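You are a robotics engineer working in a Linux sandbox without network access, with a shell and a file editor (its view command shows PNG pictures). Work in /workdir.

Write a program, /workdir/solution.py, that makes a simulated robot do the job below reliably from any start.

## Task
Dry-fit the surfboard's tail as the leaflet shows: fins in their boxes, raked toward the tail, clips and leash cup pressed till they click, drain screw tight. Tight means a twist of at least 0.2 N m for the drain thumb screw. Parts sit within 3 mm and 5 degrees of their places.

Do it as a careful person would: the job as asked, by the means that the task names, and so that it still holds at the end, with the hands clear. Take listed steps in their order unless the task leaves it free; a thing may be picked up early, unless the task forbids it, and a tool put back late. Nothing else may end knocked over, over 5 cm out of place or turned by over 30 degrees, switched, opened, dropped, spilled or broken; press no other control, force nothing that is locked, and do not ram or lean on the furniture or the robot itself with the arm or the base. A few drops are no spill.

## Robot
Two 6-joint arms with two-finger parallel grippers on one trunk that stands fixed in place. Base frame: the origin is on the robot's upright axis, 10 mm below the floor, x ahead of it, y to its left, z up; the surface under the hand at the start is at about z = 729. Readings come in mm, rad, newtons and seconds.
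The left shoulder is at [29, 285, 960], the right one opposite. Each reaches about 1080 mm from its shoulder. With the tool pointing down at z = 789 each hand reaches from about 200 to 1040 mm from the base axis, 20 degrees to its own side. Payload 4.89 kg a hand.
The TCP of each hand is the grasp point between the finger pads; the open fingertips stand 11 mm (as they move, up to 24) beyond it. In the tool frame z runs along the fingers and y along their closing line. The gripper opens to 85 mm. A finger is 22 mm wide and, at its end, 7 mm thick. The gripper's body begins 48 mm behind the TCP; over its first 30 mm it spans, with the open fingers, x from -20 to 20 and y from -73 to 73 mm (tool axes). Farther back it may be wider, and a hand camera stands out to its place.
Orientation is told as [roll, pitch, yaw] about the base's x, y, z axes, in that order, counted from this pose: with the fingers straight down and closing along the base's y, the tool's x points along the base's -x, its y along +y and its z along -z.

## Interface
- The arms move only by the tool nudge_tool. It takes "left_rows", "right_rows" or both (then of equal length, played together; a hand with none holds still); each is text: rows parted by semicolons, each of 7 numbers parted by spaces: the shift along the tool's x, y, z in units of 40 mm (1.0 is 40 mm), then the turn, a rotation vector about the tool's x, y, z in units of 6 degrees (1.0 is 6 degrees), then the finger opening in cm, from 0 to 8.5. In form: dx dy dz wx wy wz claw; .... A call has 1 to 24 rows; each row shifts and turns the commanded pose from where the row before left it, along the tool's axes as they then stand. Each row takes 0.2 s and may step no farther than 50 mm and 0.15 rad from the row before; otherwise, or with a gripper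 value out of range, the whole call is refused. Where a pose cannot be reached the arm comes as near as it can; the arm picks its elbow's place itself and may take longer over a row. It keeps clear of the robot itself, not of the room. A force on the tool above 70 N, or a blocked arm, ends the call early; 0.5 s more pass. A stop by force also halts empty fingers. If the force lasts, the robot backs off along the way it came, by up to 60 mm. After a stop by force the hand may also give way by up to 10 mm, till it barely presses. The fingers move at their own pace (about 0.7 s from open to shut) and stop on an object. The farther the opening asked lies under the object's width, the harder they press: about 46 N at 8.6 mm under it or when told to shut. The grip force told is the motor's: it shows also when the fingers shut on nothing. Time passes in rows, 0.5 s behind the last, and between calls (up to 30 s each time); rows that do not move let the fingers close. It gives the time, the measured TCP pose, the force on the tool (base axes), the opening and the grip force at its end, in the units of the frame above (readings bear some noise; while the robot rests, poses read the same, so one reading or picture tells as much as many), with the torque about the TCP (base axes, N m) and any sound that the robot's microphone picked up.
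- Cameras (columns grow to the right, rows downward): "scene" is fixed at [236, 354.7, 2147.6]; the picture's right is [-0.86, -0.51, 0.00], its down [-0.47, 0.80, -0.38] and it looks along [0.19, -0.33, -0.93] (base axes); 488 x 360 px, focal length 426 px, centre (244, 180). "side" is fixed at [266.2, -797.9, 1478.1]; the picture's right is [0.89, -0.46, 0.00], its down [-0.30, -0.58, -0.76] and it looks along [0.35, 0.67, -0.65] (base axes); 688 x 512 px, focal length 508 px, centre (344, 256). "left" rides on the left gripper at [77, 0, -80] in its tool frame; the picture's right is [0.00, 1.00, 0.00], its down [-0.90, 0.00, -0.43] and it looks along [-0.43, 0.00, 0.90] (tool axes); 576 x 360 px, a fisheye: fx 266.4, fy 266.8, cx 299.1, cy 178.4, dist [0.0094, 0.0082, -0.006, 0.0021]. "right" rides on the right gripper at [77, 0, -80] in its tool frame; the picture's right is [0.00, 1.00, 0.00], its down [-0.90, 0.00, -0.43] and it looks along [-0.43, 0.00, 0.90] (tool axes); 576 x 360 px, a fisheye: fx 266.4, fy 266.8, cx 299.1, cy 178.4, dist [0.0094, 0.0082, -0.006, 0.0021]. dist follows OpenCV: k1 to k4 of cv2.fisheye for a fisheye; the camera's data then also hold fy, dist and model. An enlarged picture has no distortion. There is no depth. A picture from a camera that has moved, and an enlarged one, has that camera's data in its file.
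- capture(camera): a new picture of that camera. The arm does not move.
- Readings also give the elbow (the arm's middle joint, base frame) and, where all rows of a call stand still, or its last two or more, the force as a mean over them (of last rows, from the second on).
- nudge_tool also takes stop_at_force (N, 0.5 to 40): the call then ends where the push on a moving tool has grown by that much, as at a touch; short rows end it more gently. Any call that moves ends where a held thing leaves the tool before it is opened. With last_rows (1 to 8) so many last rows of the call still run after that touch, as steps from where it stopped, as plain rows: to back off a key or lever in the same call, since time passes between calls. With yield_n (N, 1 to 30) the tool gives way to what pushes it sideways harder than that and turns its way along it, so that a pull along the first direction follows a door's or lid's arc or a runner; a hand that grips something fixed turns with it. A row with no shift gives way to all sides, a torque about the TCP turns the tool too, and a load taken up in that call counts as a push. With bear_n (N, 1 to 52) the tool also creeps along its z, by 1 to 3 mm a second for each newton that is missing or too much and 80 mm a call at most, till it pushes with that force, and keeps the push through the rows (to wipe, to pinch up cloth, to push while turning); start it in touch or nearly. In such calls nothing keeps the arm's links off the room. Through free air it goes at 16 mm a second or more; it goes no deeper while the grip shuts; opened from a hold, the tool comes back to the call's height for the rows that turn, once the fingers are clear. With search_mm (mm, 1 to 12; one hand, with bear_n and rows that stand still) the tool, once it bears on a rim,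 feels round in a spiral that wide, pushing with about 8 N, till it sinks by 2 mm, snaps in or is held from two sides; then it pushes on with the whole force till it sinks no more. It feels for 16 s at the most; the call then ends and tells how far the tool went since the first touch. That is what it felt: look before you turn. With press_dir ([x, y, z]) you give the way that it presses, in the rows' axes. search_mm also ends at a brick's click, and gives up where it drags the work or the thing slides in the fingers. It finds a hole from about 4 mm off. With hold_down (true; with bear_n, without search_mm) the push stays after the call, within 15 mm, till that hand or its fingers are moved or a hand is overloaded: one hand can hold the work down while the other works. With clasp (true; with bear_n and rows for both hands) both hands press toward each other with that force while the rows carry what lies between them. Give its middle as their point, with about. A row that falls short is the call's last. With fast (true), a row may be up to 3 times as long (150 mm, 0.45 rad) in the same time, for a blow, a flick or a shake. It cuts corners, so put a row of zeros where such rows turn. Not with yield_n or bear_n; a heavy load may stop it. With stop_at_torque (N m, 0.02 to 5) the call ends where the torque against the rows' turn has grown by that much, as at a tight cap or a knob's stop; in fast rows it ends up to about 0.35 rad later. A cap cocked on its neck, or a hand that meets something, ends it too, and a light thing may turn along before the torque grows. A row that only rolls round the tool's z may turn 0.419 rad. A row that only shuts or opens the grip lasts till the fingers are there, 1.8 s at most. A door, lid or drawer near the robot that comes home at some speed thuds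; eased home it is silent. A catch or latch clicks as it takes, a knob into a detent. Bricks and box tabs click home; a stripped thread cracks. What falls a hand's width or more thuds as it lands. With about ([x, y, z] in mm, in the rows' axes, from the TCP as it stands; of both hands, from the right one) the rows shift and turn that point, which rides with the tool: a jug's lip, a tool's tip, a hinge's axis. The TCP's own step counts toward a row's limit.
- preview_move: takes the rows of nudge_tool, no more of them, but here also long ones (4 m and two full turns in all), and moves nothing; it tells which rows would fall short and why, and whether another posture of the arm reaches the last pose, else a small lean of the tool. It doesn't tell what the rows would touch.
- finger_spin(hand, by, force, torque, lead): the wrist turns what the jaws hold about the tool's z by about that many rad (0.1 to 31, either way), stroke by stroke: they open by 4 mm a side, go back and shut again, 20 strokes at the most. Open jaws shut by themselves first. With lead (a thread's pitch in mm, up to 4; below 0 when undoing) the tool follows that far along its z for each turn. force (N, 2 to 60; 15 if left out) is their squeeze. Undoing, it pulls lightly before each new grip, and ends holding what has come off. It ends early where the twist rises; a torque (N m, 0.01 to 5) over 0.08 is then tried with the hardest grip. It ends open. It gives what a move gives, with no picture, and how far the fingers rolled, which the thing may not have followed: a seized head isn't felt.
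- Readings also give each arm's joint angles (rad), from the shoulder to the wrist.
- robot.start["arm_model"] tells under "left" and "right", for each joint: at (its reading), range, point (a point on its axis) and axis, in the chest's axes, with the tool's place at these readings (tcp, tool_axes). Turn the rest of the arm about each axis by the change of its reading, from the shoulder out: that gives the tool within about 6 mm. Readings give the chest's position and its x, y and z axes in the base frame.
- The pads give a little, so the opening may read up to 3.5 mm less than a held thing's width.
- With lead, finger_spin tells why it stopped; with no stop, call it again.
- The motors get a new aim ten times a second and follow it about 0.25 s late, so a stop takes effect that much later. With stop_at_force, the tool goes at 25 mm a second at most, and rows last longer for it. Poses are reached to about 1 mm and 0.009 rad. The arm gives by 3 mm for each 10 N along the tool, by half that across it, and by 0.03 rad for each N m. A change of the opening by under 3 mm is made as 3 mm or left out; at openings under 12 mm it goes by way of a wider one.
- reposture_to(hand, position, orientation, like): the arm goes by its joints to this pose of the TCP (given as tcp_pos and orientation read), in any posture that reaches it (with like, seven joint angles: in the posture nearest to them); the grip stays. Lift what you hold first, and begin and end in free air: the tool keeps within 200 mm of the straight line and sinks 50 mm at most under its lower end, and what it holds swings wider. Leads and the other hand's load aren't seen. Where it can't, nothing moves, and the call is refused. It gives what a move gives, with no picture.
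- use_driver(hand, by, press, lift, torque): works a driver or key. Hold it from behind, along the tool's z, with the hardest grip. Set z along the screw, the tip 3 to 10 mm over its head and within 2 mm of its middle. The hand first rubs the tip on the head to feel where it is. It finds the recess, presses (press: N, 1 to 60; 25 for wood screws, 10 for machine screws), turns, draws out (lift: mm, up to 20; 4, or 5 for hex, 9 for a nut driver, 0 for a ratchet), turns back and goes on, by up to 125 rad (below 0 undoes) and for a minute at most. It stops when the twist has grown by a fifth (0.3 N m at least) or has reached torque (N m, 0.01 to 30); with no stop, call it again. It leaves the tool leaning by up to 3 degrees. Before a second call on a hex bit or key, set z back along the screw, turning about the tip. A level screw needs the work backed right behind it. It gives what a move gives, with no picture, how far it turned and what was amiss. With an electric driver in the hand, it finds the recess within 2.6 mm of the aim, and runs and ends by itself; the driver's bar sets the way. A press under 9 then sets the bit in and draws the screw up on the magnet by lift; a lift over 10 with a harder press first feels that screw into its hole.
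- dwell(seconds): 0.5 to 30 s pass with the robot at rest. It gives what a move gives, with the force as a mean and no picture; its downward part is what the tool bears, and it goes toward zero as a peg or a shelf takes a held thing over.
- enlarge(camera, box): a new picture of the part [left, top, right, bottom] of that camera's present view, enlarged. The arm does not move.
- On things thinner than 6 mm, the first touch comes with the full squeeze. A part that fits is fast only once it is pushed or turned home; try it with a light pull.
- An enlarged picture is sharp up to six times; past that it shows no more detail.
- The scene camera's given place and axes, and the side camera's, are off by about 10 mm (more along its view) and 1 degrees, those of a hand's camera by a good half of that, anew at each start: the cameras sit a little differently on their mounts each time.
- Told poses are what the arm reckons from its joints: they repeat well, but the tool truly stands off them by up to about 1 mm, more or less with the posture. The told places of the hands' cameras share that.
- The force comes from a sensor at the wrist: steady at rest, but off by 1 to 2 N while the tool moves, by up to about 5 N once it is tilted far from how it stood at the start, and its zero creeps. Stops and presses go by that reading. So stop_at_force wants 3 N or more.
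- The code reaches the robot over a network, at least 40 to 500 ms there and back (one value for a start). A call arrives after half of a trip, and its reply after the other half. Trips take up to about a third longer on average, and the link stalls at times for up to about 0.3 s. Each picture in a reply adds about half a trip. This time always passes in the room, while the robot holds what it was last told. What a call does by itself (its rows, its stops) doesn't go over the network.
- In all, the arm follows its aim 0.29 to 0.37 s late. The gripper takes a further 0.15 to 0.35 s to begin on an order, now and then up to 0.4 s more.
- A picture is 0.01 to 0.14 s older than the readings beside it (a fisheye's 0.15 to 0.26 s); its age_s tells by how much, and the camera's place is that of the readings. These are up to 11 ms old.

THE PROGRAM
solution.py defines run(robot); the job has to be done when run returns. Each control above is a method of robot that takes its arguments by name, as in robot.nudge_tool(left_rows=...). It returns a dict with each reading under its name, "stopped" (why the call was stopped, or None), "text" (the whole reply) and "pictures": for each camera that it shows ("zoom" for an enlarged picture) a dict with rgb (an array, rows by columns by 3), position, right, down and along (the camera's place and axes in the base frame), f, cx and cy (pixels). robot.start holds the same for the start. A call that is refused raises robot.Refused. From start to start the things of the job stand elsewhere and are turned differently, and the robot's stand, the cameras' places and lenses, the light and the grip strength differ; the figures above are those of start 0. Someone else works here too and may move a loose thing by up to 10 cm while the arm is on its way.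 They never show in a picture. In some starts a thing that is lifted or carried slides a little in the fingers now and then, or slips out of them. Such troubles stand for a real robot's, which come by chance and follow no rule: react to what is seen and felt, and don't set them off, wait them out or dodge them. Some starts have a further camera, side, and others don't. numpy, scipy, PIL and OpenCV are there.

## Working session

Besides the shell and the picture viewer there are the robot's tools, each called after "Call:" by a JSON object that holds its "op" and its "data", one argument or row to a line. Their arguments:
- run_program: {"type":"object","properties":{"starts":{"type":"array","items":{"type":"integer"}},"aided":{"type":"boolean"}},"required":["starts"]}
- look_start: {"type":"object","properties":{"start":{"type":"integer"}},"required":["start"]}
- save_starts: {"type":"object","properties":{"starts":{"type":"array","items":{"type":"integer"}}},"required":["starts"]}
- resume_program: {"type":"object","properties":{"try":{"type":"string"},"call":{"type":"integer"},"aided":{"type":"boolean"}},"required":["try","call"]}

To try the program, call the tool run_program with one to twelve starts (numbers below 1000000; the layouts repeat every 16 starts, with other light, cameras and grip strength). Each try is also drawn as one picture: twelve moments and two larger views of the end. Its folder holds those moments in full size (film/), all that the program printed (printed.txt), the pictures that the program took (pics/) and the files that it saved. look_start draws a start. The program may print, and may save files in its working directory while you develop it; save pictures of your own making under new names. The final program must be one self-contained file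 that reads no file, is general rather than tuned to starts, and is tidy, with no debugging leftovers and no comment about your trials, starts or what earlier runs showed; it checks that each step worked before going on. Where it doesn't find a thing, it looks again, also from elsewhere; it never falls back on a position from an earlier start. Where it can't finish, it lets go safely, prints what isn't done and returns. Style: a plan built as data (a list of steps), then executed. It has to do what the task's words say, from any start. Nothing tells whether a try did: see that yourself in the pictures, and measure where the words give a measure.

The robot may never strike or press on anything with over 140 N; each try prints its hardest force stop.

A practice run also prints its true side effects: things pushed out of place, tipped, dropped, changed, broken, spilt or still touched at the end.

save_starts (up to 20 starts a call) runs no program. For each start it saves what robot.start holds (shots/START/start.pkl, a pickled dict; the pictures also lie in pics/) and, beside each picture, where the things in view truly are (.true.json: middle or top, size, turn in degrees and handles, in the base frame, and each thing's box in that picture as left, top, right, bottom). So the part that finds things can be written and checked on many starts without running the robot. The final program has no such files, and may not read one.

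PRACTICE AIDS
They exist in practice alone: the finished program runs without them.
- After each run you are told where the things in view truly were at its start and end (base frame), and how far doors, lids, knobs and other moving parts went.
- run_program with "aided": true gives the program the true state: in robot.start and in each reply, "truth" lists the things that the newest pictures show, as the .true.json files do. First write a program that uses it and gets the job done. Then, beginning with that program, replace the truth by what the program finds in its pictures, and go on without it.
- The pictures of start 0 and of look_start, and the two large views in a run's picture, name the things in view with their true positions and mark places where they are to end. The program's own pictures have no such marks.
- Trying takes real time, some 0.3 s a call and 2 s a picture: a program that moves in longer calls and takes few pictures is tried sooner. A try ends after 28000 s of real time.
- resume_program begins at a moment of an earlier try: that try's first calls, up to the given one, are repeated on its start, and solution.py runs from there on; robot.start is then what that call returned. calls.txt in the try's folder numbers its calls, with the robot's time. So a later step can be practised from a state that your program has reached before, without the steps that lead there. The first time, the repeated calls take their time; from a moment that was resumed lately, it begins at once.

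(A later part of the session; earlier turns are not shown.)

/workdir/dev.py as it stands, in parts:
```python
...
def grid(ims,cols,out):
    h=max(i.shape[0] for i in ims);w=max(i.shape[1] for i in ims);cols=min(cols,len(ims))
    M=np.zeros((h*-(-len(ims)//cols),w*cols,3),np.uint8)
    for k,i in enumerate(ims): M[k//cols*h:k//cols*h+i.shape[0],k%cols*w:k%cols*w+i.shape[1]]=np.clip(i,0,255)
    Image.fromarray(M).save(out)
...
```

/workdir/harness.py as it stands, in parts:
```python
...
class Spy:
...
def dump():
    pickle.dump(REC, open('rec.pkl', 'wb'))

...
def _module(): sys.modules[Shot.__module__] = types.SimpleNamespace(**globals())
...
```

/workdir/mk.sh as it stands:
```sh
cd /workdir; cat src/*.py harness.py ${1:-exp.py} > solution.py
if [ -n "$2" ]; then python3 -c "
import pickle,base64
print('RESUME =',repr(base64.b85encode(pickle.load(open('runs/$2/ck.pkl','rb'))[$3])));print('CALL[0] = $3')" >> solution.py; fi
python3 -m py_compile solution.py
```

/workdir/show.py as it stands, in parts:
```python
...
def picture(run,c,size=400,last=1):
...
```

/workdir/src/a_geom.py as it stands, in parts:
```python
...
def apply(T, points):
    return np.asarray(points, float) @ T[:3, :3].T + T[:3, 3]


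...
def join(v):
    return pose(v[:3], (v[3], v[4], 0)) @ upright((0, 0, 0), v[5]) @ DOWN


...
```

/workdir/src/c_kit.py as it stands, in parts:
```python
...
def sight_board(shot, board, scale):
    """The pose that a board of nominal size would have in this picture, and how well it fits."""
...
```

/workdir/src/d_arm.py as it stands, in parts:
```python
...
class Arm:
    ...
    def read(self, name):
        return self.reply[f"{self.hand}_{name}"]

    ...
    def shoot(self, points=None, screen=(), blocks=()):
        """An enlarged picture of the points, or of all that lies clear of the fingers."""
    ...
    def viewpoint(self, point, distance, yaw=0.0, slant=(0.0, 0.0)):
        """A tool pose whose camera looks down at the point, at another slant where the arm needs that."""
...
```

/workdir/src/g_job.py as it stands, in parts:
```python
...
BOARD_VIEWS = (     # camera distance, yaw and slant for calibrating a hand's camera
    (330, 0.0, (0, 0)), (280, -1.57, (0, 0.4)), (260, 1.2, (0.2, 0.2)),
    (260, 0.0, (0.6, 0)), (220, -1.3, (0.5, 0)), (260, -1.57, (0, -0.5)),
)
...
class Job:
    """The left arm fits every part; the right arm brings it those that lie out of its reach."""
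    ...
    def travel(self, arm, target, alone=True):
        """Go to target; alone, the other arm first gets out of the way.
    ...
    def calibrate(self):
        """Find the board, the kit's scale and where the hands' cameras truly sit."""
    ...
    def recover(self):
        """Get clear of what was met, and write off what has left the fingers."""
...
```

```bash
cd /workdir && sed -n 135,328p src/c_kit.py
```

```text
    def filtered(self, shot):
        """The view in which this part's outline stands out best."""
        return shot.tinted(self.hue[0]) if self.hue and not len(self.marks) else shot

    def resting(self, face):
        """The part's pose when it rests, turned by face, on the level plane with its middle over the origin."""
        T = pose(turn=face) @ shift(*-self.middle)
        return shift(z=-apply(T, self.points)[:, 2].min()) @ T

    def measure(self, shots, T, about, spread, reaches=(3.0, 1.5, 0.8), sunk=-1.0):
        """The part's pose improved from pictures, moving along and about the axes of the frame about."""
        views = []
        for shot in shots:
            edges = self.edges(apply(inv(T), shot.eye[:3, 3])) + np.r_[np.zeros(9), shot.sign]
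            views.append((shot, moved(inv(about) @ T, edges[edges[:, 2] > sunk])))
        fitted, share = refine(views, about, spread, reaches)
        seen = fitted @ inv(about) @ T
        if self.name in UNKEYED:
            seen = seen @ pose(turn=-yaw_of(inv(T) @ seen) * UP)
        if self.name == "rack":     # the fins hide much of its outline, but not the ends of its slots
            share = refine([(shot, self.marks) for shot in shots], seen, spread, (2, 1))[1]
        return seen, share

    def slid(self, shot, T, pads):
        """The pose and score of the part between the pads, where it may have slid from T."""
        size, view = 1 if self.blade is None else 3, self.filtered(shot)
        spread = (3, 0.8 / size, 3, 0.005, 0.1, 0.01)
        slides = [pose((size * x, 0, size * z), (0, pitch, 0))
                  for x, z, pitch in itertools.product((0, 5, -5), (0, 5, -5), (0, 0.17, -0.17, 0.36, -0.36))]
        if self.blade is not None:
            slides += [planar(inv(pads) @ seen @ inv(T) @ pads) for seen, _ in self.spot_fins(shot)]

        def fit(slide):
            rough, _ = self.measure([view], pads @ slide @ inv(pads) @ T, pads, spread, (4 * size, 2 * size, size))
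            seen, share = self.measure([view], rough, pads, spread, (size, 0.8, 0.5))
            return seen, share - 0.2 * gap(T, seen)[1]

        return best_fit(map(fit, slides))

    def spot(self, shot, centre, radius, count=1, face=(0, 0, 0)):
        """Poses and scores of such parts that rest, turned by face, on the level surface through centre."""
        rest, view = self.resting(face), self.filtered(shot)
        pattern = moved(rest, self.edges(apply(inv(rest), 400 * UP))) + np.r_[np.zeros(9), view.sign]
        height, size = pattern[:, 2].mean(), np.linalg.norm(pattern[:, :2], axis=1).max()
        step, lopsided = max(1.25, size / 50), len(self.solids) > 1 and np.any(face)
        yaws = np.arange(0, np.pi * (1 + lopsided), 3 * step / size)
        places = detect(view, pattern, centre + height * UP, radius, yaws, count, step)
        if np.any(face) and not lopsided or self.name == "rack":
            places += [place @ pose(turn=np.pi * UP) for place in places]
        found = []
        for place in places:
            T, share = self.measure([view], place @ shift(z=-height) @ rest, place, LEVEL, (2.4 * step, 1.2 * step, 1))
            if self.colour_share(shot, T) > 0.4:
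                found.append((T, share * shot.shows(apply(T, self.points[::7])).mean()))
        return found

    def spot_fins(self, shot):
        """Poses and scores of such fins, however they lie, from the shapes of the patches of their colour."""
        view, x, found = self.filtered(shot), self.body.high[0], []
        ring = np.vstack([self.blade, [(-x, 0, self.depth), (-x, 0, 0), (x, 0, 0), (x, 0, self.depth)], self.blade[0]])
        outline = np.vstack([np.linspace(a, b, 1 + int(np.linalg.norm(b - a) / 15), endpoint=False)
                             for a, b in zip(ring, ring[1:])])
        for T in (T for patch in view.patches() for T in match(shot, outline, patch)):
            if self.colour_share(shot, T) > 0.6:
                T, share = self.measure([view], T, shift(*apply(T, self.middle)), (20, 20, 20, 0.3, 0.3, 0.3), (14, 8, 4, 2, 1))
                if self.broadside(apply(inv(T), shot.eye[:3, 3])):
                    found.append((T, share * shot.shows(apply(T, outline)).mean()))
        return found

    def triangulate(self, shots, guesses):
        """The pose and score of a part that may lie on or lean against anything; the guesses are from the first shot."""
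        views, best = [self.filtered(shot) for shot in shots], (None, 0.0)
        size = np.clip(self.high[0] / 5, 5, 12)
        for rises, leans, play in (((0,), (0,), 0.004), ((0,), (0,), 0.2), ((10, 22, 40), (0, 0.3, -0.3, 0.3j, -0.3j), 0.2),
                                   ((25, 45), 0.65 * np.exp(0.25j * np.pi * np.arange(8)), 0.2)):
            for T, rise, lean in itertools.product(guesses, rises, leans):
                middle = apply(T, self.middle)
                about = shift(*middle + rise * unit(shots[0].eye[:3, 3] - middle))
                T = about @ pose(turn=(lean.real, lean.imag, 0)) @ shift(*-middle) @ T
                for reaches in ((size, size, size / 2), (size / 3, 1.2, 0.8) if self.blade is None else (4, 2.5)):
                    T, share = self.measure(views, T, about, (10, 10, 10, play, play, 0.2), reaches)
                marked = len(self.marks) and any(unit(apply(inv(T), view.eye[:3, 3]))[2] > 0.25 for view in views)
                shown = sorted(view.shows(apply(T, self.points[::7])).mean() for view in views)[-2]
                best = max(best, (T, (share + 0.1 * marked) * min(1, 2 * shown)), key=lambda fit: fit[1])
            if best[1] > 0.85:
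                break
        return best


def make_kit(scale):
    def solid(*sizes):
        return Solid(*np.multiply(sizes, scale))

    def marks(*edges):
        return np.vstack(edges) * np.r_[[scale] * 3, [1] * 7]

    def box(name, length, hue=None):
        sockets = [rectangle(14.1, 9.15, 1, (end * (length / 2 - SOCKET), 0, 24)) for end in (1, -1)]
        return Kind(name, [solid(length, 30, 0, 24, 0.6, 1.4)], 20 * scale, hue,
                    marks(rectangle(length - 46, 7.7, 1, (0, 0, 24)), *sockets))

    def fin(name, chord, height, hue):
        (u, v), tab = FIN_PROFILE.T, TABS[name]
        blade = np.c_[tab / 2 - 10.4 - chord * u, 0 * u, 14 + height * v] * scale
        return Kind(name, [solid(tab, 6.45, 0, 14, 0.4)], 14 * scale, hue, blade=blade)

    bar = [segment((-7, y, 20.5), (7, y, 20.5), (0, np.sign(y), 0), -1, 1.5) for y in (0.9, -0.9)]
    slots = [rectangle(TABS[name] + 2, 8.6, 1, (0, y, 28)) for y, name in RACK_SLOTS.items()]
    kinds = [
        Kind("rack", [solid(150, 248, 0, 28, 1.5)], 0, (30, 22, 0.2),
             marks(*(slot[slot[:, 0] > slot[:, 0].max() - 12] for slot in slots))),
        box("short box", 116), box("medium box", 136), box("long box", 166, (220, 30, 0.15)),
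        fin("small fin", 88, 92, (48, 15, 0.45)), fin("large fin", 104, 112, (178, 35, 0.35)),
        fin("keel", 124, 150, (3, 18, 0.4)),
        Kind("collar", [solid(22, 0, 0, 24, 1.4)], 20 * scale, (48, 20, 0.3),
             marks(circle(20, 0, (0, 0, 24)), circle(12.6, 0, (0, 0, 24)))),
        Kind("cup", [solid(28, 0, 0, 24, 1.4)], 20 * scale, None,
             marks(circle(22.7, 1, (0, 0, 24)), *bar)),
        Kind("screw", [solid(9.6, 0, 0, 12, 0.8), solid(26.6, 0, 12, 26, 1.0)], 12 * scale),
        Kind("clip", [solid(13.2, 8.2, 0, 10, 0.5), solid(34, 16, 10, 24.3, 1.8)], 10 * scale, (25, 15, 0.5)),
    ]
    return {kind.name: kind for kind in kinds}


def board_edges(scale):
    edges = [rectangle(length * scale + 0.85, 30 * scale + 0.85, 1, (x * scale, y * scale, 0), 3.5)
             for x, y, length in POCKETS.values()]
    edges += [circle(diameter * scale + 0.55, 1, (x * scale, y * scale, 0)) for x, y, diameter in HOLES.values()]
    return np.vstack(edges)


def find_board(shot, centre):
    """The board's pose at nominal scale, from the pattern of its dark pockets; None if it is not seen."""
    step = 2.0
    image, points, valid = shot.plan_view(centre, 560, step)
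    grey = cv2.GaussianBlur(image[..., 0], (0, 0), 0.8)
    around = cv2.morphologyEx(grey, cv2.MORPH_CLOSE, cv2.getStructuringElement(cv2.MORPH_ELLIPSE, (27, 27)))
    dark = cv2.morphologyEx(((grey < 0.72 * around) & valid).astype(np.uint8), cv2.MORPH_OPEN, np.ones((6, 6)))
    spots = []
    for contour in cv2.findContours(dark, cv2.RETR_LIST, cv2.CHAIN_APPROX_NONE)[0]:
        (column, row), sides, _ = cv2.minAreaRect(contour)
        if 12 < min(sides) * step < 45 and cv2.contourArea(contour) > 0.65 * np.prod(sides):
            spots.append((complex(*points[0, 0, :2]) + step * complex(column, row), max(sides) * step))
    if len(spots) < 4:
        return None
    places, lengths = map(np.array, zip(*spots))
    marks = np.array([*POCKETS.values(), *HOLES.values()], float)
    pattern = marks[:, 0] + 1j * marks[:, 1]
    best, board = 3.0, None
    for (i, j), (a, b) in itertools.product(itertools.combinations(range(len(POCKETS)), 2),
                                            itertools.permutations(places[lengths > 70], 2)):
        factor = (a - b) / (pattern[i] - pattern[j])
        if not 0.7 < abs(factor) < 1.4:
            continue
        origin = a - factor * pattern[i]
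        miss = abs((origin + factor * pattern)[:, None] - places) + abs(abs(factor) * marks[:, 2:] - lengths) / 2
        score = np.exp(-(miss.min(1) / 16) ** 2).sum()
        if score > best:
            eye = shot.eye[:3, 3]
            place = eye + ((origin.real, origin.imag, centre[2]) - eye) / abs(factor)
            best, board = score, upright(place, np.angle(factor))
    return board


def sight_board(shot, board, scale):
    """The pose that a board of nominal size would have in this picture, and how well it fits."""
    eye = shot.eye[:3, 3]
    expected = upright(eye + (board[:3, 3] - eye) / scale, yaw_of(board))
    guesses = [T for T in (expected, find_board(shot, expected[:3, 3])) if T is not None]
    fits = [refine([(shot, board_edges(1.0))], T, (10, 10, 10, 0.03, 0.03, 0.03), (12, 6, 3, 1.5, 1)) for T in guesses]
    return max(fits, key=lambda fit: fit[1])


def solve_mount(sights, board, scale, spread):
    """The camera's true seat on its hand, the board's pose and the scale that explain all the sights.

    spread tells how far off the given board pose (6) and scale (1) may be.
    """
    marks = board_edges(1.0)[::4, :3]
    views = [(shot, marks[shot.shows(apply(seen, marks))], seen) for shot, seen in sights]
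    spread = np.r_[[6.0] * 3, [0.012] * 3, spread]

    def unpack(x):
        x = x * spread
        return pose(x[:3], x[3:6]), board @ pose(x[6:9], x[9:12]), scale + x[12]

    def misses(x):
        mount, T, size = unpack(x)
        pixels = [shot.lens(apply(inv(shot.told @ mount) @ T, size * points)) - shot.pixels(apply(seen, points))
                  for shot, points, seen in views]
        return np.concatenate([x] + [4 * miss.ravel() / np.sqrt(len(miss)) for miss in pixels])

    return unpack(least_squares(misses, np.zeros(13)).x)
```

```bash
cd /workdir && cat show.py; python3 - <<'E'
import json,glob
for s in (0,6,10,14,15,1,4):
    f=sorted(glob.glob(f'shots/{s}/pics/*scene*.true.json'))[0]
    d=json.load(open(f))
    L=d if isinstance(d,list) else d.get('things',d)
    print(s,[(t['name'],t.get('size')) for t in L if t['name'] in('keel fin','long fin box')])
E
for r in 033_start1 033_start7 033_start8 033_start13 030_start3 030_start4; do grep SUNK runs/$r/log.txt | sed -n 9,13p | sed 's/  */ /g' | tr '\n' ';'; echo; done
```

```text
exec(open('/workdir/dev.py').read())
import sys,re,os
def scale_of(run): return float([l for l in open(f'/workdir/runs/{run}/log.txt') if 'STOCK' in l][0].split()[2])
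def zooms(run):
    fs=sorted(glob.glob(f'/workdir/runs/{run}/pics/*_zoom.png'),key=lambda f:int(f.split('/')[-1].split('_')[0]))
    calls=[int(re.match(r'\s*(\d+)',l).group(1)) for l in open(f'/workdir/runs/{run}/calls.txt') if 'enlarge' in l]
    calls=calls[len(calls)-len(fs):] if len(fs)<len(calls) else calls
    last=max(int(l.split()[0]) for l in open(f'/workdir/runs/{run}/log.txt') if l[:1].isdigit())
    off=int(open(f'/workdir/runs/{run}/calls.txt').read().split('\n')[-2].split()[0])-last
    return dict(zip([c-off for c in calls],fs))
def shot_of(run,r,Z=None):
    sh=Shot(loadpic((Z or zooms(run))[r['call']]),np.eye(4)); sh.eye=r['eye']; return sh
def picture(run,c,size=400,last=1):
    R=pickle.load(open(f'/workdir/runs/{run}/rec.pkl','rb')); Z=zooms(run)
    im=loadpic(Z[c])['rgb'].copy(); txt=f'{run} {c}'
    rs=[r for r in R if r['call']==c]
    for r in sorted(rs,key=lambda r:r['q'])[-last:]:
        sh=shot_of(run,r,Z); e=r['edges'][r['vis'],:3]
        if len(e):
            draw(im,sh,apply(rs[0]['guess'],rs[0]['edges'][rs[0]['vis'],:3]),(0,255,255)); draw(im,sh,apply(r['T'],e),(255,0,255))
        txt+=' q%.2f'%r['q']
    im=cv2.resize(im,(size,size),interpolation=cv2.INTER_AREA); cv2.putText(im,txt[:40],(3,14),0,.5,(255,0,255)); return im
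import zlib,io
class _U(pickle.Unpickler):
    def find_class(self,m,n):
        return globals()[n] if n in ('Job','Arm','Shot','Bench','Part','Kind','Solid') else super().find_class(m,n)
def ckpts(run): return pickle.load(open(f'/workdir/runs/{run}/ck.pkl','rb'))
def job_at(run,call=None):
    C=ckpts(run); return _U(io.BytesIO(zlib.decompress(C[call or min(C)]))).load()[0]
if __name__=='__main__' and sys.argv[0].endswith('show.py'):
    ims=[]
    for a in sys.argv[1:]:
        if '_' in a: run=a
        else: ims.append(picture(run,int(a)))
    grid(ims,4,'/workdir/v/m.png')
0 [('long fin box', [173.0, 31.0, 25.0]), ('keel fin', [182.0, 7.0, 171.0])]
6 [('long fin box', [164.0, 30.0, 24.0]), ('keel fin', [173.0, 7.0, 163.0])]
10 [('long fin box', [173.0, 31.0, 25.0]), ('keel fin', [182.0, 7.0, 172.0])]
14 [('long fin box', [164.0, 30.0, 24.0]), ('keel fin', [172.0, 7.0, 163.0])]
15 [('long fin box', [156.0, 28.0, 22.0]), ('keel fin', [164.0, 7.0, 154.0])]
1 [('long fin box', [163.0, 29.0, 24.0]), ('keel fin', [171.0, 7.0, 162.0])]
4 [('long fin box', [157.0, 28.0, 23.0]), ('keel fin', [165.0, 7.0, 156.0])]
288 SUNK 6.9 of 13.8;299 SUNK 7.7 of 13.8;307 SUNK 7.5 of 13.8;314 SUNK 7.1 of 13.8;327 SUNK 6.5 of 13.8;
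327 SUNK 14.6 of 15.0;364 SUNK 14.6 of 15.0;404 SUNK 14.5 of 15.0;448 SUNK 15.2 of 15.0;483 SUNK 14.8 of 15.0;
287 SUNK 12.0 of 13.5;327 SUNK 13.1 of 13.5;363 SUNK 12.8 of 13.5;397 SUNK 12.4 of 13.5;431 SUNK 12.8 of 13.5;
335 SUNK 13.5 of 14.0;372 SUNK 13.4 of 14.0;417 SUNK 13.0 of 14.0;452 SUNK 13.8 of 14.0;485 SUNK 14.1 of 14.0;
302 SUNK 5.9 of 12.4;342 SUNK 14.5 of 14.5;377 SUNK 13.8 of 14.5;416 SUNK 14.9 of 14.5;452 SUNK 14.6 of 14.5;
292 SUNK 6.2 of 11.3;338 SUNK 12.3 of 13.2;376 SUNK 12.8 of 13.2;412 SUNK 12.9 of 13.2;448 SUNK 12.8 of 13.2;
```

```bash
cd /workdir && cat src/b_vision.py; cat harness.py
```

```text
# ------------------------------------------------------------------ vision
# A set of edges is an array with one row per sample: point (3), tangent (3),
# outward direction (3) and sign (+1 brighter outward, -1 darker outward, 0 either).

def segment(a, b, outward, sign=0, step=None):
    a, b = np.array(a, float), np.array(b, float)
    length = np.linalg.norm(b - a)
    count = max(1, int(length / step if step else length ** 0.65))
    points = a + (b - a) * ((np.arange(count) + 0.5) / count)[:, None]
    return np.c_[points, np.tile(np.r_[unit(b - a), outward, sign], (count, 1))]


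def rectangle(length, width, sign=0, at=(0, 0, 0), corner=1.0):
    x, y = length / 2, width / 2
    sides = [segment((corner - x, s * y, 0), (x - corner, s * y, 0), (0, s, 0), sign) for s in (1, -1)]
    sides += [segment((s * x, corner - y, 0), (s * x, y - corner, 0), (s, 0, 0), sign, width / 9) for s in (1, -1)]
    return moved(shift(*at), np.vstack(sides))


def circle(diameter, sign=0, at=(0, 0, 0), count=40):
    angle = (np.arange(count) + 0.5) * 2 * np.pi / count
    outward = np.c_[np.cos(angle), np.sin(angle), np.zeros(count)]
    return np.c_[outward * diameter / 2 + at, np.cross(UP, outward), outward, np.full(count, sign)]


def moved(T, edges):
    R = T[:3, :3].T
    return np.c_[apply(T, edges[:, :3]), edges[:, 3:6] @ R, edges[:, 6:9] @ R, edges[:, 9]]


def blocked(origin, points, blocks):
    """Which points are hidden from origin by one of the blocks (pose, low corner, high corner)."""
    hidden = np.zeros(len(points), bool)
    for T, low, high in blocks:
        start = apply(inv(T), origin)
        way = apply(inv(T), points) - start + 1e-9
        a, b = (low - start) / way, (high - start) / way
        enter, leave = np.minimum(a, b).max(1), np.maximum(a, b).min(1)
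        hidden |= (enter < leave) & (enter < 1) & (leave > 0)
    return hidden


class Shot:
    """A picture with its camera, and with the blocks and points (screen) that may be in the way."""

    def __init__(self, picture, mount, blocks=(), screen=()):
        self.image = picture["rgb"].astype(np.float32)
        self.size = np.array(self.image.shape[1::-1])
        axes = Rotation.from_matrix(np.stack([picture[k] for k in ("right", "down", "along")], 1))
        self.told = pose(picture["position"], axes.as_rotvec())
        self.eye = self.told @ mount
        self.focal = np.array([picture["f"], picture.get("fy", picture["f"])])
        self.centre = np.array([picture["cx"], picture["cy"]]) - 0.5
        self.fisheye = picture["dist"] if picture.get("model") == "fisheye" else None
        self.blocks, self.screen = list(blocks), np.reshape(screen, (-1, 3))
        self.sign = 0           # what a part's outline looks like, as an edge's sign

    def lens(self, points):
        """Pixels of points that are given in the camera's frame."""
        xy, z = points[..., :2], points[..., 2:]
        if self.fisheye is None:
            return self.centre + self.focal * xy / np.maximum(z, 1e-3)
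        radius = np.linalg.norm(xy, axis=-1, keepdims=True) + 1e-9
        angle = np.arctan2(radius, z)
        bent = angle * np.polyval(np.r_[self.fisheye[::-1], 1], angle ** 2)
        return self.centre + self.focal * xy * bent / radius

    def pixels(self, points):
        return self.lens(apply(inv(self.eye), points))

    def within(self, pixels, border=2):
        return np.all((pixels > border) & (pixels < self.size - 1 - border), -1)

    def shows(self, points):
        eye = self.eye[:3, 3]
        screen = self.screen[self.screen[:, 2] > points[:, 2].min(initial=np.inf) + 6]
        screen = screen[self.within(self.pixels(screen), -40)]
        beside = ((screen - eye) ** 2).sum(1) - (unit(points - eye) @ (screen - eye).T) ** 2
        hidden = ((beside < 6.5 ** 2) & (screen[:, 2] > points[:, 2:] + 6)).any(1)
        return self.within(self.pixels(points), 5) & ~hidden & ~blocked(eye, points, self.blocks)

    def sample(self, pixels):
        return cv2.remap(self.image, pixels.astype(np.float32), None, cv2.INTER_LINEAR,
                         borderMode=cv2.BORDER_REPLICATE)

    def colours(self, points):
        return self.sample(self.pixels(points)[None])[0]

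    def tinted(self, hue):
        """The same view in grey, the brighter the more a thing leans toward that hue."""
        shot = copy.copy(self)
        weights = 80 * np.cos(np.radians(hue - np.array([0, 120, 240], np.float32)))
        shot.image = np.dstack([np.clip(100 + np.log(self.image + 20) @ weights, 0, None)] * 3)
        shot.sign = -1
        return shot

    def patches(self):
        """The contours of the large bright patches."""
        grey = cv2.GaussianBlur(self.image.mean(2), (0, 0), 1.5)
        for level in np.linspace(np.median(grey), grey.max(), 8)[1:-1]:
            contours, _ = cv2.findContours((grey > level).astype(np.uint8), cv2.RETR_EXTERNAL, cv2.CHAIN_APPROX_NONE)
            yield from (contour[:, 0] for contour in contours if 0.005 < cv2.contourArea(contour) / self.focal.prod() < 0.5)

    def plan_view(self, centre, radius, step):
        """The level plane through centre as seen from above: picture, its points, and where it is valid."""
        line = np.arange(-radius, radius + step / 2, step)
        x, y = np.meshgrid(line, line)
        points = np.stack([x, y, 0 * x], -1) + centre
        pixels = self.pixels(points)
        return self.sample(pixels), points, self.within(pixels)

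    def trace(self, edges, reach):
        """Look across each edge (camera's frame) for the picture's own edge, up to reach mm away.

        Returns which were found, their pixels, their normals and the pixels per mm.
        """
        at = self.lens(edges[:, :3])
        along = unit(self.lens(edges[:, :3] + 0.3 * edges[:, 3:6]) - at)
        across = along[:, ::-1] * (1, -1)
        outward = self.lens(edges[:, :3] + 0.3 * edges[:, 6:9]) - at
        across *= np.where((across * outward).sum(1) < 0, -1, 1)[:, None]
        zoom = self.focal[0] / np.maximum(edges[:, 2], 1.0)
        typical = np.median(zoom)
        blur, span = max(0.8, 0.14 * typical), max(2.0, reach * typical)
        offsets = np.arange(-int(2 * span + 6 * blur), int(2 * span + 6 * blur) + 1) / 2
        line = at[:, None] + offsets[None, :, None] * across[:, None]
        strips = np.linspace(-1, 1, 5) * max(1.5, 0.6 * typical)
        profile = np.mean([self.sample(line + s * along[:, None]) for s in strips], 0)
        slope = gaussian_filter1d(profile, 2 * blur, axis=1, order=1) * 5 * blur
        sign = edges[:, 9:]
        strength = np.where(sign == 0, np.sqrt((slope ** 2).mean(2)), sign * slope.mean(2))
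        before, here, after = strength[:, :-2], strength[:, 1:-1], strength[:, 2:]
        faintest = np.minimum(4.0, 0.8 + 0.05 * profile.mean(2)[:, 1:-1])
        peak = (here > before) & (here >= after) & (here > faintest) & (abs(offsets[1:-1]) <= span)
        best = np.argmax(peak * here * np.exp(-(offsets[1:-1] / span) ** 2), 1)
        pick = np.arange(len(edges)), best
        curve = np.minimum(before[pick] - 2 * here[pick] + after[pick], -1e-6)
        found = peak[pick] & self.within(at)
        offset = np.where(found, offsets[best + 1] + 0.25 * (before[pick] - after[pick]) / curve, 0)
        return found, at + offset[:, None] * across, across, zoom


def refine(views, guess, spread, reaches=(3.0, 1.5, 0.8)):
    """Move a pose till its edges lie on those of the pictures; each view is a shot with its edges.

    spread tells how far off the guess may be, along and about its own axes.
    Returns the pose and the share of the visible edges that agree with it, in their worse half.
    """
    views = [(shot, edges[shot.shows(apply(guess, edges[:, :3]))]) for shot, edges in views]
    views = [(shot, inv(shot.eye) @ guess, edges) for shot, edges in views if len(edges) >= 8]
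    if not views:
        return guess, 0.0
    points, spread, x = np.vstack([edges[:, :3] for *_, edges in views]), np.array(spread, float), np.zeros(6)
    for reach in reaches:
        traces = [shot.trace(moved(seen @ pose(x[:3], x[3:]), edges), reach) for shot, seen, edges in views]
        found, at, across, zoom = map(np.concatenate, zip(*traces))

        def misses(v):
            pixels = np.vstack([shot.lens(apply(seen @ pose(v[:3], v[3:]), edges[:, :3])) for shot, seen, edges in views])
            return (((pixels - at) * across).sum(1) / zoom)[found]

        slope = np.stack([misses(x + 1e-3 * d) - misses(x - 1e-3 * d) for d in np.diag(spread)], 1) / 2e-3
        miss = misses(x)
        for softness in (0.6, 0.4, 0.25, 0.2, 0.2):
            tolerance = np.maximum(softness * reach, 0.4 / zoom[found])
            weighted = slope.T * (800.0 / len(points) / (1 + (miss / tolerance) ** 2))
            step = np.linalg.solve(weighted @ slope + np.eye(6), weighted @ miss + x / spread)
            x, miss = x - spread * step, miss - slope @ step
    agree = np.zeros(len(points))
    agree[found] = np.maximum(0, 1 - (misses(x) / np.maximum(max(0.7, 0.6 * reach), 1.8 / zoom[found])) ** 2)
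    lengthwise = np.argsort(points[:, np.ptp(points, axis=0).argmax()])
    return guess @ pose(x[:3], x[3:]), min(half.mean() for half in np.array_split(agree[lengthwise], 2))


NUDGES = [shift(x, y) for x, y in itertools.product((0, 2, -2), repeat=2)]     # other starts for a fit that may stick


def best_fit(fits):
    """The best of the (pose, score) pairs; a nearly perfect one ends the search."""
    best = None, -np.inf
    for fit in fits:
        best = max(best, fit, key=lambda fit: fit[1])
        if best[1] > 0.92:
            break
    return best


def whitened(contour):
    """A closed contour made equally wide in all directions, and the centre and stretch that undo this."""
    m = cv2.moments(contour.astype(np.float32))
    centre = np.array([m["m10"], m["m01"]]) / m["m00"]
    stretch = np.linalg.cholesky(np.array([(m["mu20"], m["mu11"]), (m["mu11"], m["mu02"])]) / m["m00"])
    return (contour - centre) @ np.linalg.inv(stretch).T, centre, stretch


def match(shot, outline, contour):
    """The poses in which a closed outline in the plane y = 0 looks like the contour in the picture."""
    model, (seen, centre, stretch) = whitened(outline[:, ::2])[0] @ (1, 1j), whitened(contour)
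    turned = np.exp(1j * np.arange(0, 2 * np.pi, 0.1))[:, None, None] * [model, model.conj()]
    turned = np.stack([turned.real, turned.imag], -1).reshape(-1, len(model), 2)
    misses = cKDTree(seen).query(turned)[0].mean(1)
    rays = (turned[misses.argmin()] @ stretch.T + centre - shot.centre) / shot.focal
    _, turns, places, _ = cv2.solvePnPGeneric(outline, rays, np.eye(3), None, flags=cv2.SOLVEPNP_IPPE)
    return [shot.eye @ pose(place.ravel(), turn) for turn, place in zip(turns, places)
            if misses.min() < 0.2 and np.isfinite([turn, place]).all()]


def detect(shot, edges, centre, radius, yaws, count, step):
    """The likeliest upright poses, near centre and at its height, of a flat pattern of edges."""
    half = int(np.linalg.norm(edges[:, :2], axis=1).max() / step) + 2
    image, points, valid = shot.plan_view(centre, radius + half * step, step / 2)
    image, points, valid = cv2.GaussianBlur(image, (0, 0), 1.6)[::2, ::2], points[::2, ::2], valid[::2, ::2]
    gy, gx = (g * valid[..., None] for g in np.gradient(np.log(image + 20), axis=(0, 1)))
    power = (gx ** 2 + gy ** 2).mean(2) + 0.025 ** 2
    fields = np.dstack([gx.mean(2) / np.sqrt(power), gy.mean(2) / np.sqrt(power),
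                        (gx ** 2 - gy ** 2).mean(2) / power, 2 * (gx * gy).mean(2) / power]).astype(np.float32)
    scores = []
    for yaw in yaws:
        turned = moved(upright((0, 0, 0), yaw), edges)
        column, row = np.round(turned[:, :2] / step).astype(int).T + half
        nx, ny, sign = turned[:, 6], turned[:, 7], turned[:, 9]
        template = np.zeros((2 * half + 1, 2 * half + 1, 4), np.float32)
        np.add.at(template, (row, column),
                  np.c_[sign * nx, sign * ny, (sign == 0) * (nx ** 2 - ny ** 2), (sign == 0) * 2 * nx * ny])
        scores.append(cv2.matchTemplate(fields, template / len(edges), cv2.TM_CCORR))
    score, which = np.max(scores, 0), np.argmax(scores, 0)
    found = []
    for _ in range(count):
        row, column = np.unravel_index(score.argmax(), score.shape)
        if score[row, column] < 0.25:
            break
        found.append(upright(points[row + half, column + half], yaws[which[row, column]]))
        cv2.circle(score, (int(column), int(row)), 11, -1.0, -1)
    return found



# ======== development harness (not part of the final program)
import pickle, time, traceback, base64, zlib
np.set_printoptions(precision=2, suppress=True, linewidth=200)
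LOG = open('log.txt', 'w'); REC = []; CALL = [0]
def note(*a):
    print(CALL[0], *a, file=LOG, flush=True)
def six(T): return '[%s | %s]' % (' '.join('%.2f' % v for v in T[:3, 3]), ' '.join('%.0f' % v for v in 1000 * turn_of(T)))
KNOWN = ('t', 'stopped', 'text', 'pictures', 'chest position', 'chest axes', 'truth')
class Spy:
    def __init__(self, robot): self._r = robot; self.start = robot.start; self.Refused = robot.Refused
    def __getattr__(self, name):
        def call(**k):
            r = getattr(self._r, name)(**k); CALL[0] += 1
            if name in ('enlarge', 'capture'):
                for p in r['pictures'].values(): p['call'] = CALL[0]
                return r
            h = k.get('hand') or ('left' if 'left_rows' in k or name == 'dwell' else 'right')
            extra = {a: b for a, b in r.items() if a not in KNOWN and not a.startswith(('left_', 'right_', 'stopped')) and 'joints allow' not in a and a != 'stops so far'}
            opts = ' '.join('%s=%s' % (a[:4], b) for a, b in k.items() if not a.endswith(('rows', 'dir', 'hand')))
            if h + '_tcp_pos' in r:
                note('   .', name[:5], h[0], 't=%.0f' % r['t'], opts or '', np.array(r[h + '_tcp_pos']), 'F', np.array(r[h + '_contact_force']), 'w', r[h + '_width'], (r['stopped'] or '').split('): ')[-1].split(';')[0].replace('the force on the tool changed by as much as was asked', 'TOUCH'), extra or '')
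            else: note('   .', name, r['text'][:300])
            return r
        return call
_init = Shot.__init__
def _shot(self, picture, *a, **k):
    _init(self, picture, *a, **k); self.call = picture.get('call', 0)
Shot.__init__ = _shot
_refine = refine
def refine(views, guess, spread, reaches=(3.0, 1.5, 0.8)):
    T, q = _refine(views, guess, spread, reaches)
    who = [f.name for f in traceback.extract_stack()[-9:-1] if f.name != 'measure']
    multi = any(w in who for w in ('spot', 'sight_board', 'slid', 'triangulate', 'take_stock', 'best_fit', 'look_in_hand'))
    for shot, edges in views:
        if 'slid' in who or 'triangulate' in who:
            if q <= max([r['q'] for r in REC if r['call'] == shot.call and r['who'] == who and r['reaches'] == reaches], default=-1): continue
        REC.append(dict(call=shot.call, eye=shot.eye, vis=shot.shows(apply(guess, edges[:, :3])), edges=edges.astype(np.float32), guess=guess, spread=spread, reaches=reaches, T=T, q=q, who=who, blocks=shot.blocks))
    if not multi: note('  fit', who[-1], '%.2f' % q, six(inv(guess) @ T))
    return T, q
_measure = Kind.measure
def measure(self, shots, T, *a, **k):
    n = len(REC); out = _measure(self, shots, T, *a, **k)
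    for r in REC[n:]: r.update(kind=self.name, part0=T, part=out[0])
    return out
Kind.measure = measure
def _trace(name):
    f = getattr(Job, name)
    def g(self, *a, **k):
        note('>', name, *[x.hand if isinstance(x, Arm) else '%s %s' % (x.kind.name, six(x.pose)) if isinstance(x, Part) else six(x) if isinstance(x, np.ndarray) and x.shape == (4, 4) else '' if isinstance(x, list) else x for x in a])
        return f(self, *a, **k)
    g.__name__ = name; setattr(Job, name, g)
for _n in ('pick', 'draw_fin', 'hand_over', 'set_down', 'seek', 'survey', 'insert', 'drag'): _trace(_n)
def dump():
    pickle.dump(REC, open('rec.pkl', 'wb'))

import sys, types, copy
def _module(): sys.modules[Shot.__module__] = types.SimpleNamespace(**globals())
Shot.__getstate__ = lambda self: {k: v for k, v in self.__dict__.items() if k != 'image'}
Spy.__reduce__ = lambda self: (list, ())
CK = {}
def checkpoint(J, label=''):
    _module(); CK[CALL[0]] = zlib.compress(pickle.dumps((J, label))); note('CHECKPOINT', label)
    pickle.dump(CK, open('ck.pkl', 'wb'))
def restore(robot):
    _module(); J, label = pickle.loads(zlib.decompress(base64.b85decode(RESUME)))
    J.robot = robot; J.misses = getattr(J, 'misses', [])
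    kit = make_kit(J.bench.scale); J.bench.kit = kit
    for p in J.bench.parts + list(J.bench.racked.values()): p.kind = kit[p.kind.name]
    for a in J.arms: a.robot = robot
    return J, label
RESUME = None
SNAPS = []
def snap(robot, point, radius=150, cam=None):
    """a picture from a fixed camera, for the developer"""
    robot = getattr(robot, '_r', robot); CALL[0] += 1
    if not SNAPS:
        try: p = robot.capture(camera=cam or 'side')['pictures']
        except Exception: p = robot.capture(camera='scene')['pictures']
        SNAPS.append(next(iter(p.items()))); CALL[0] += 1
    cam, p = SNAPS[0]; sh = Shot(p, np.eye(4)); c = sh.pixels(np.array(point, float)); r = int(max(20, radius * sh.focal[0] / np.linalg.norm(sh.eye[:3, 3] - point)))
    l, t = (int(v) for v in np.clip(c - r, 0, sh.size - 2 * r))
    im = cv2.resize(robot.enlarge(camera=cam, box=[l, t, l + 2 * r, t + 2 * r])['pictures']['zoom']['rgb'], (380, 380), interpolation=cv2.INTER_AREA)
    cv2.putText(im, str(CALL[0]), (3, 14), 0, .5, (255, 0, 255)); SNAPS.append(im)
    ims = SNAPS[1:] + [0 * im] * (-len(SNAPS[1:]) % 4 if len(SNAPS) > 5 else 0)
    cv2.imwrite('snaps.png', np.vstack([np.hstack(ims[i:i + 4]) for i in range(0, len(ims), 4)])[..., ::-1])
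def snap_after(*names, radius=150):
    def wrap_(name):
        f = getattr(Job, name)
        def g(self, *a, **k):
            arm = next((x for x in a if isinstance(x, Arm)), self.fitter)
            try: return f(self, *a, **k)
            finally: snap(self.robot, arm.pads[:3, 3], radius)
        g.__name__ = name; setattr(Job, name, g)
    for n in names: wrap_(n)
```

```bash
cd /workdir && python3 - <<'E'
exec(open('show.py').read())
grid([picture('040_start14',401,700),picture('040_start6',393,700)],2,'v/m.png')
E
```

```text
(no output)
```

View /workdir/v/m.png

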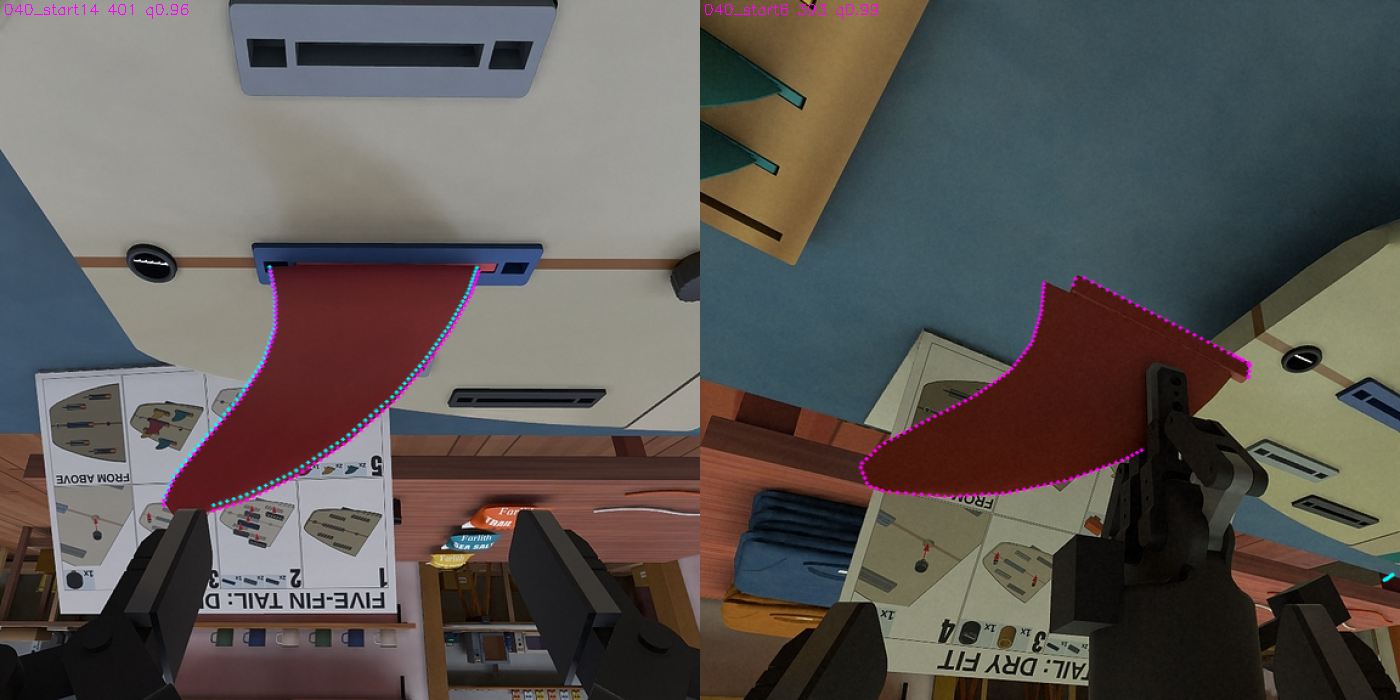

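```bash
cd /workdir && cat > cal.py <<'E'

VIEWS = [((0,0),)+v for v in BOARD_VIEWS] + [
  ((110,130),200,0.0,(0,0)), ((110,-130),200,0.0,(0,0)), ((-90,0),200,0.0,(0,0)),
  ((110,130),200,-1.57,(0,0)), ((110,-130),200,-1.57,(0,0)), ((-90,0),200,-1.57,(0,0)),
  ((30,0),480,0.0,(0,0)), ((0,0),150,-1.57,(0,0)), ((-30,90),200,0.0,(0.3,0)), ((-30,-90),200,0.0,(0.3,0)), ((0,0),300,0.3,(1.2,0.4))]
def run(robot):
    J = Job(Spy(robot)); J.calibrate(); out = dict(scale=J.bench.scale, board=J.bench.board, mounts=[a.mount for a in J.arms], sights=[])
    for arm in J.arms:
        S = []
        for at, *view in VIEWS:
            try:
                J.travel(arm, arm.viewpoint(apply(J.bench.board, (*at, 0)), *view))
                shot = arm.shoot(); seen, share = sight_board(shot, J.bench.board, J.bench.scale)
                S.append((shot, seen, share))
            except Setback as e: S.append(None); J.recover()
        out['sights'].append(S); print(' '.join('%.2f' % s[2] if s else '-' for s in S))
    _module(); pickle.dump(out, open('cal.pkl', 'wb'))
E
sh mk.sh cal.py; python3 - <<'E'
import json,glob
for s in range(16):
    f=sorted(glob.glob(f'/workdir/shots/{s}/pics/*scene*.true.json'))[0]
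    d=json.load(open(f))
    L=d if isinstance(d,list) else d.get('things',d)
    print(s,[(t['name'],t.get('size')) for t in L if 'board' in t['name'] or 'rack' in t['name'] or 'rail' in t['name']])
E
```

```text
0 []
1 []
2 []
3 []
4 []
5 []
6 []
7 []
8 []
9 []
10 []
11 []
12 []
13 []
14 []
15 []
```

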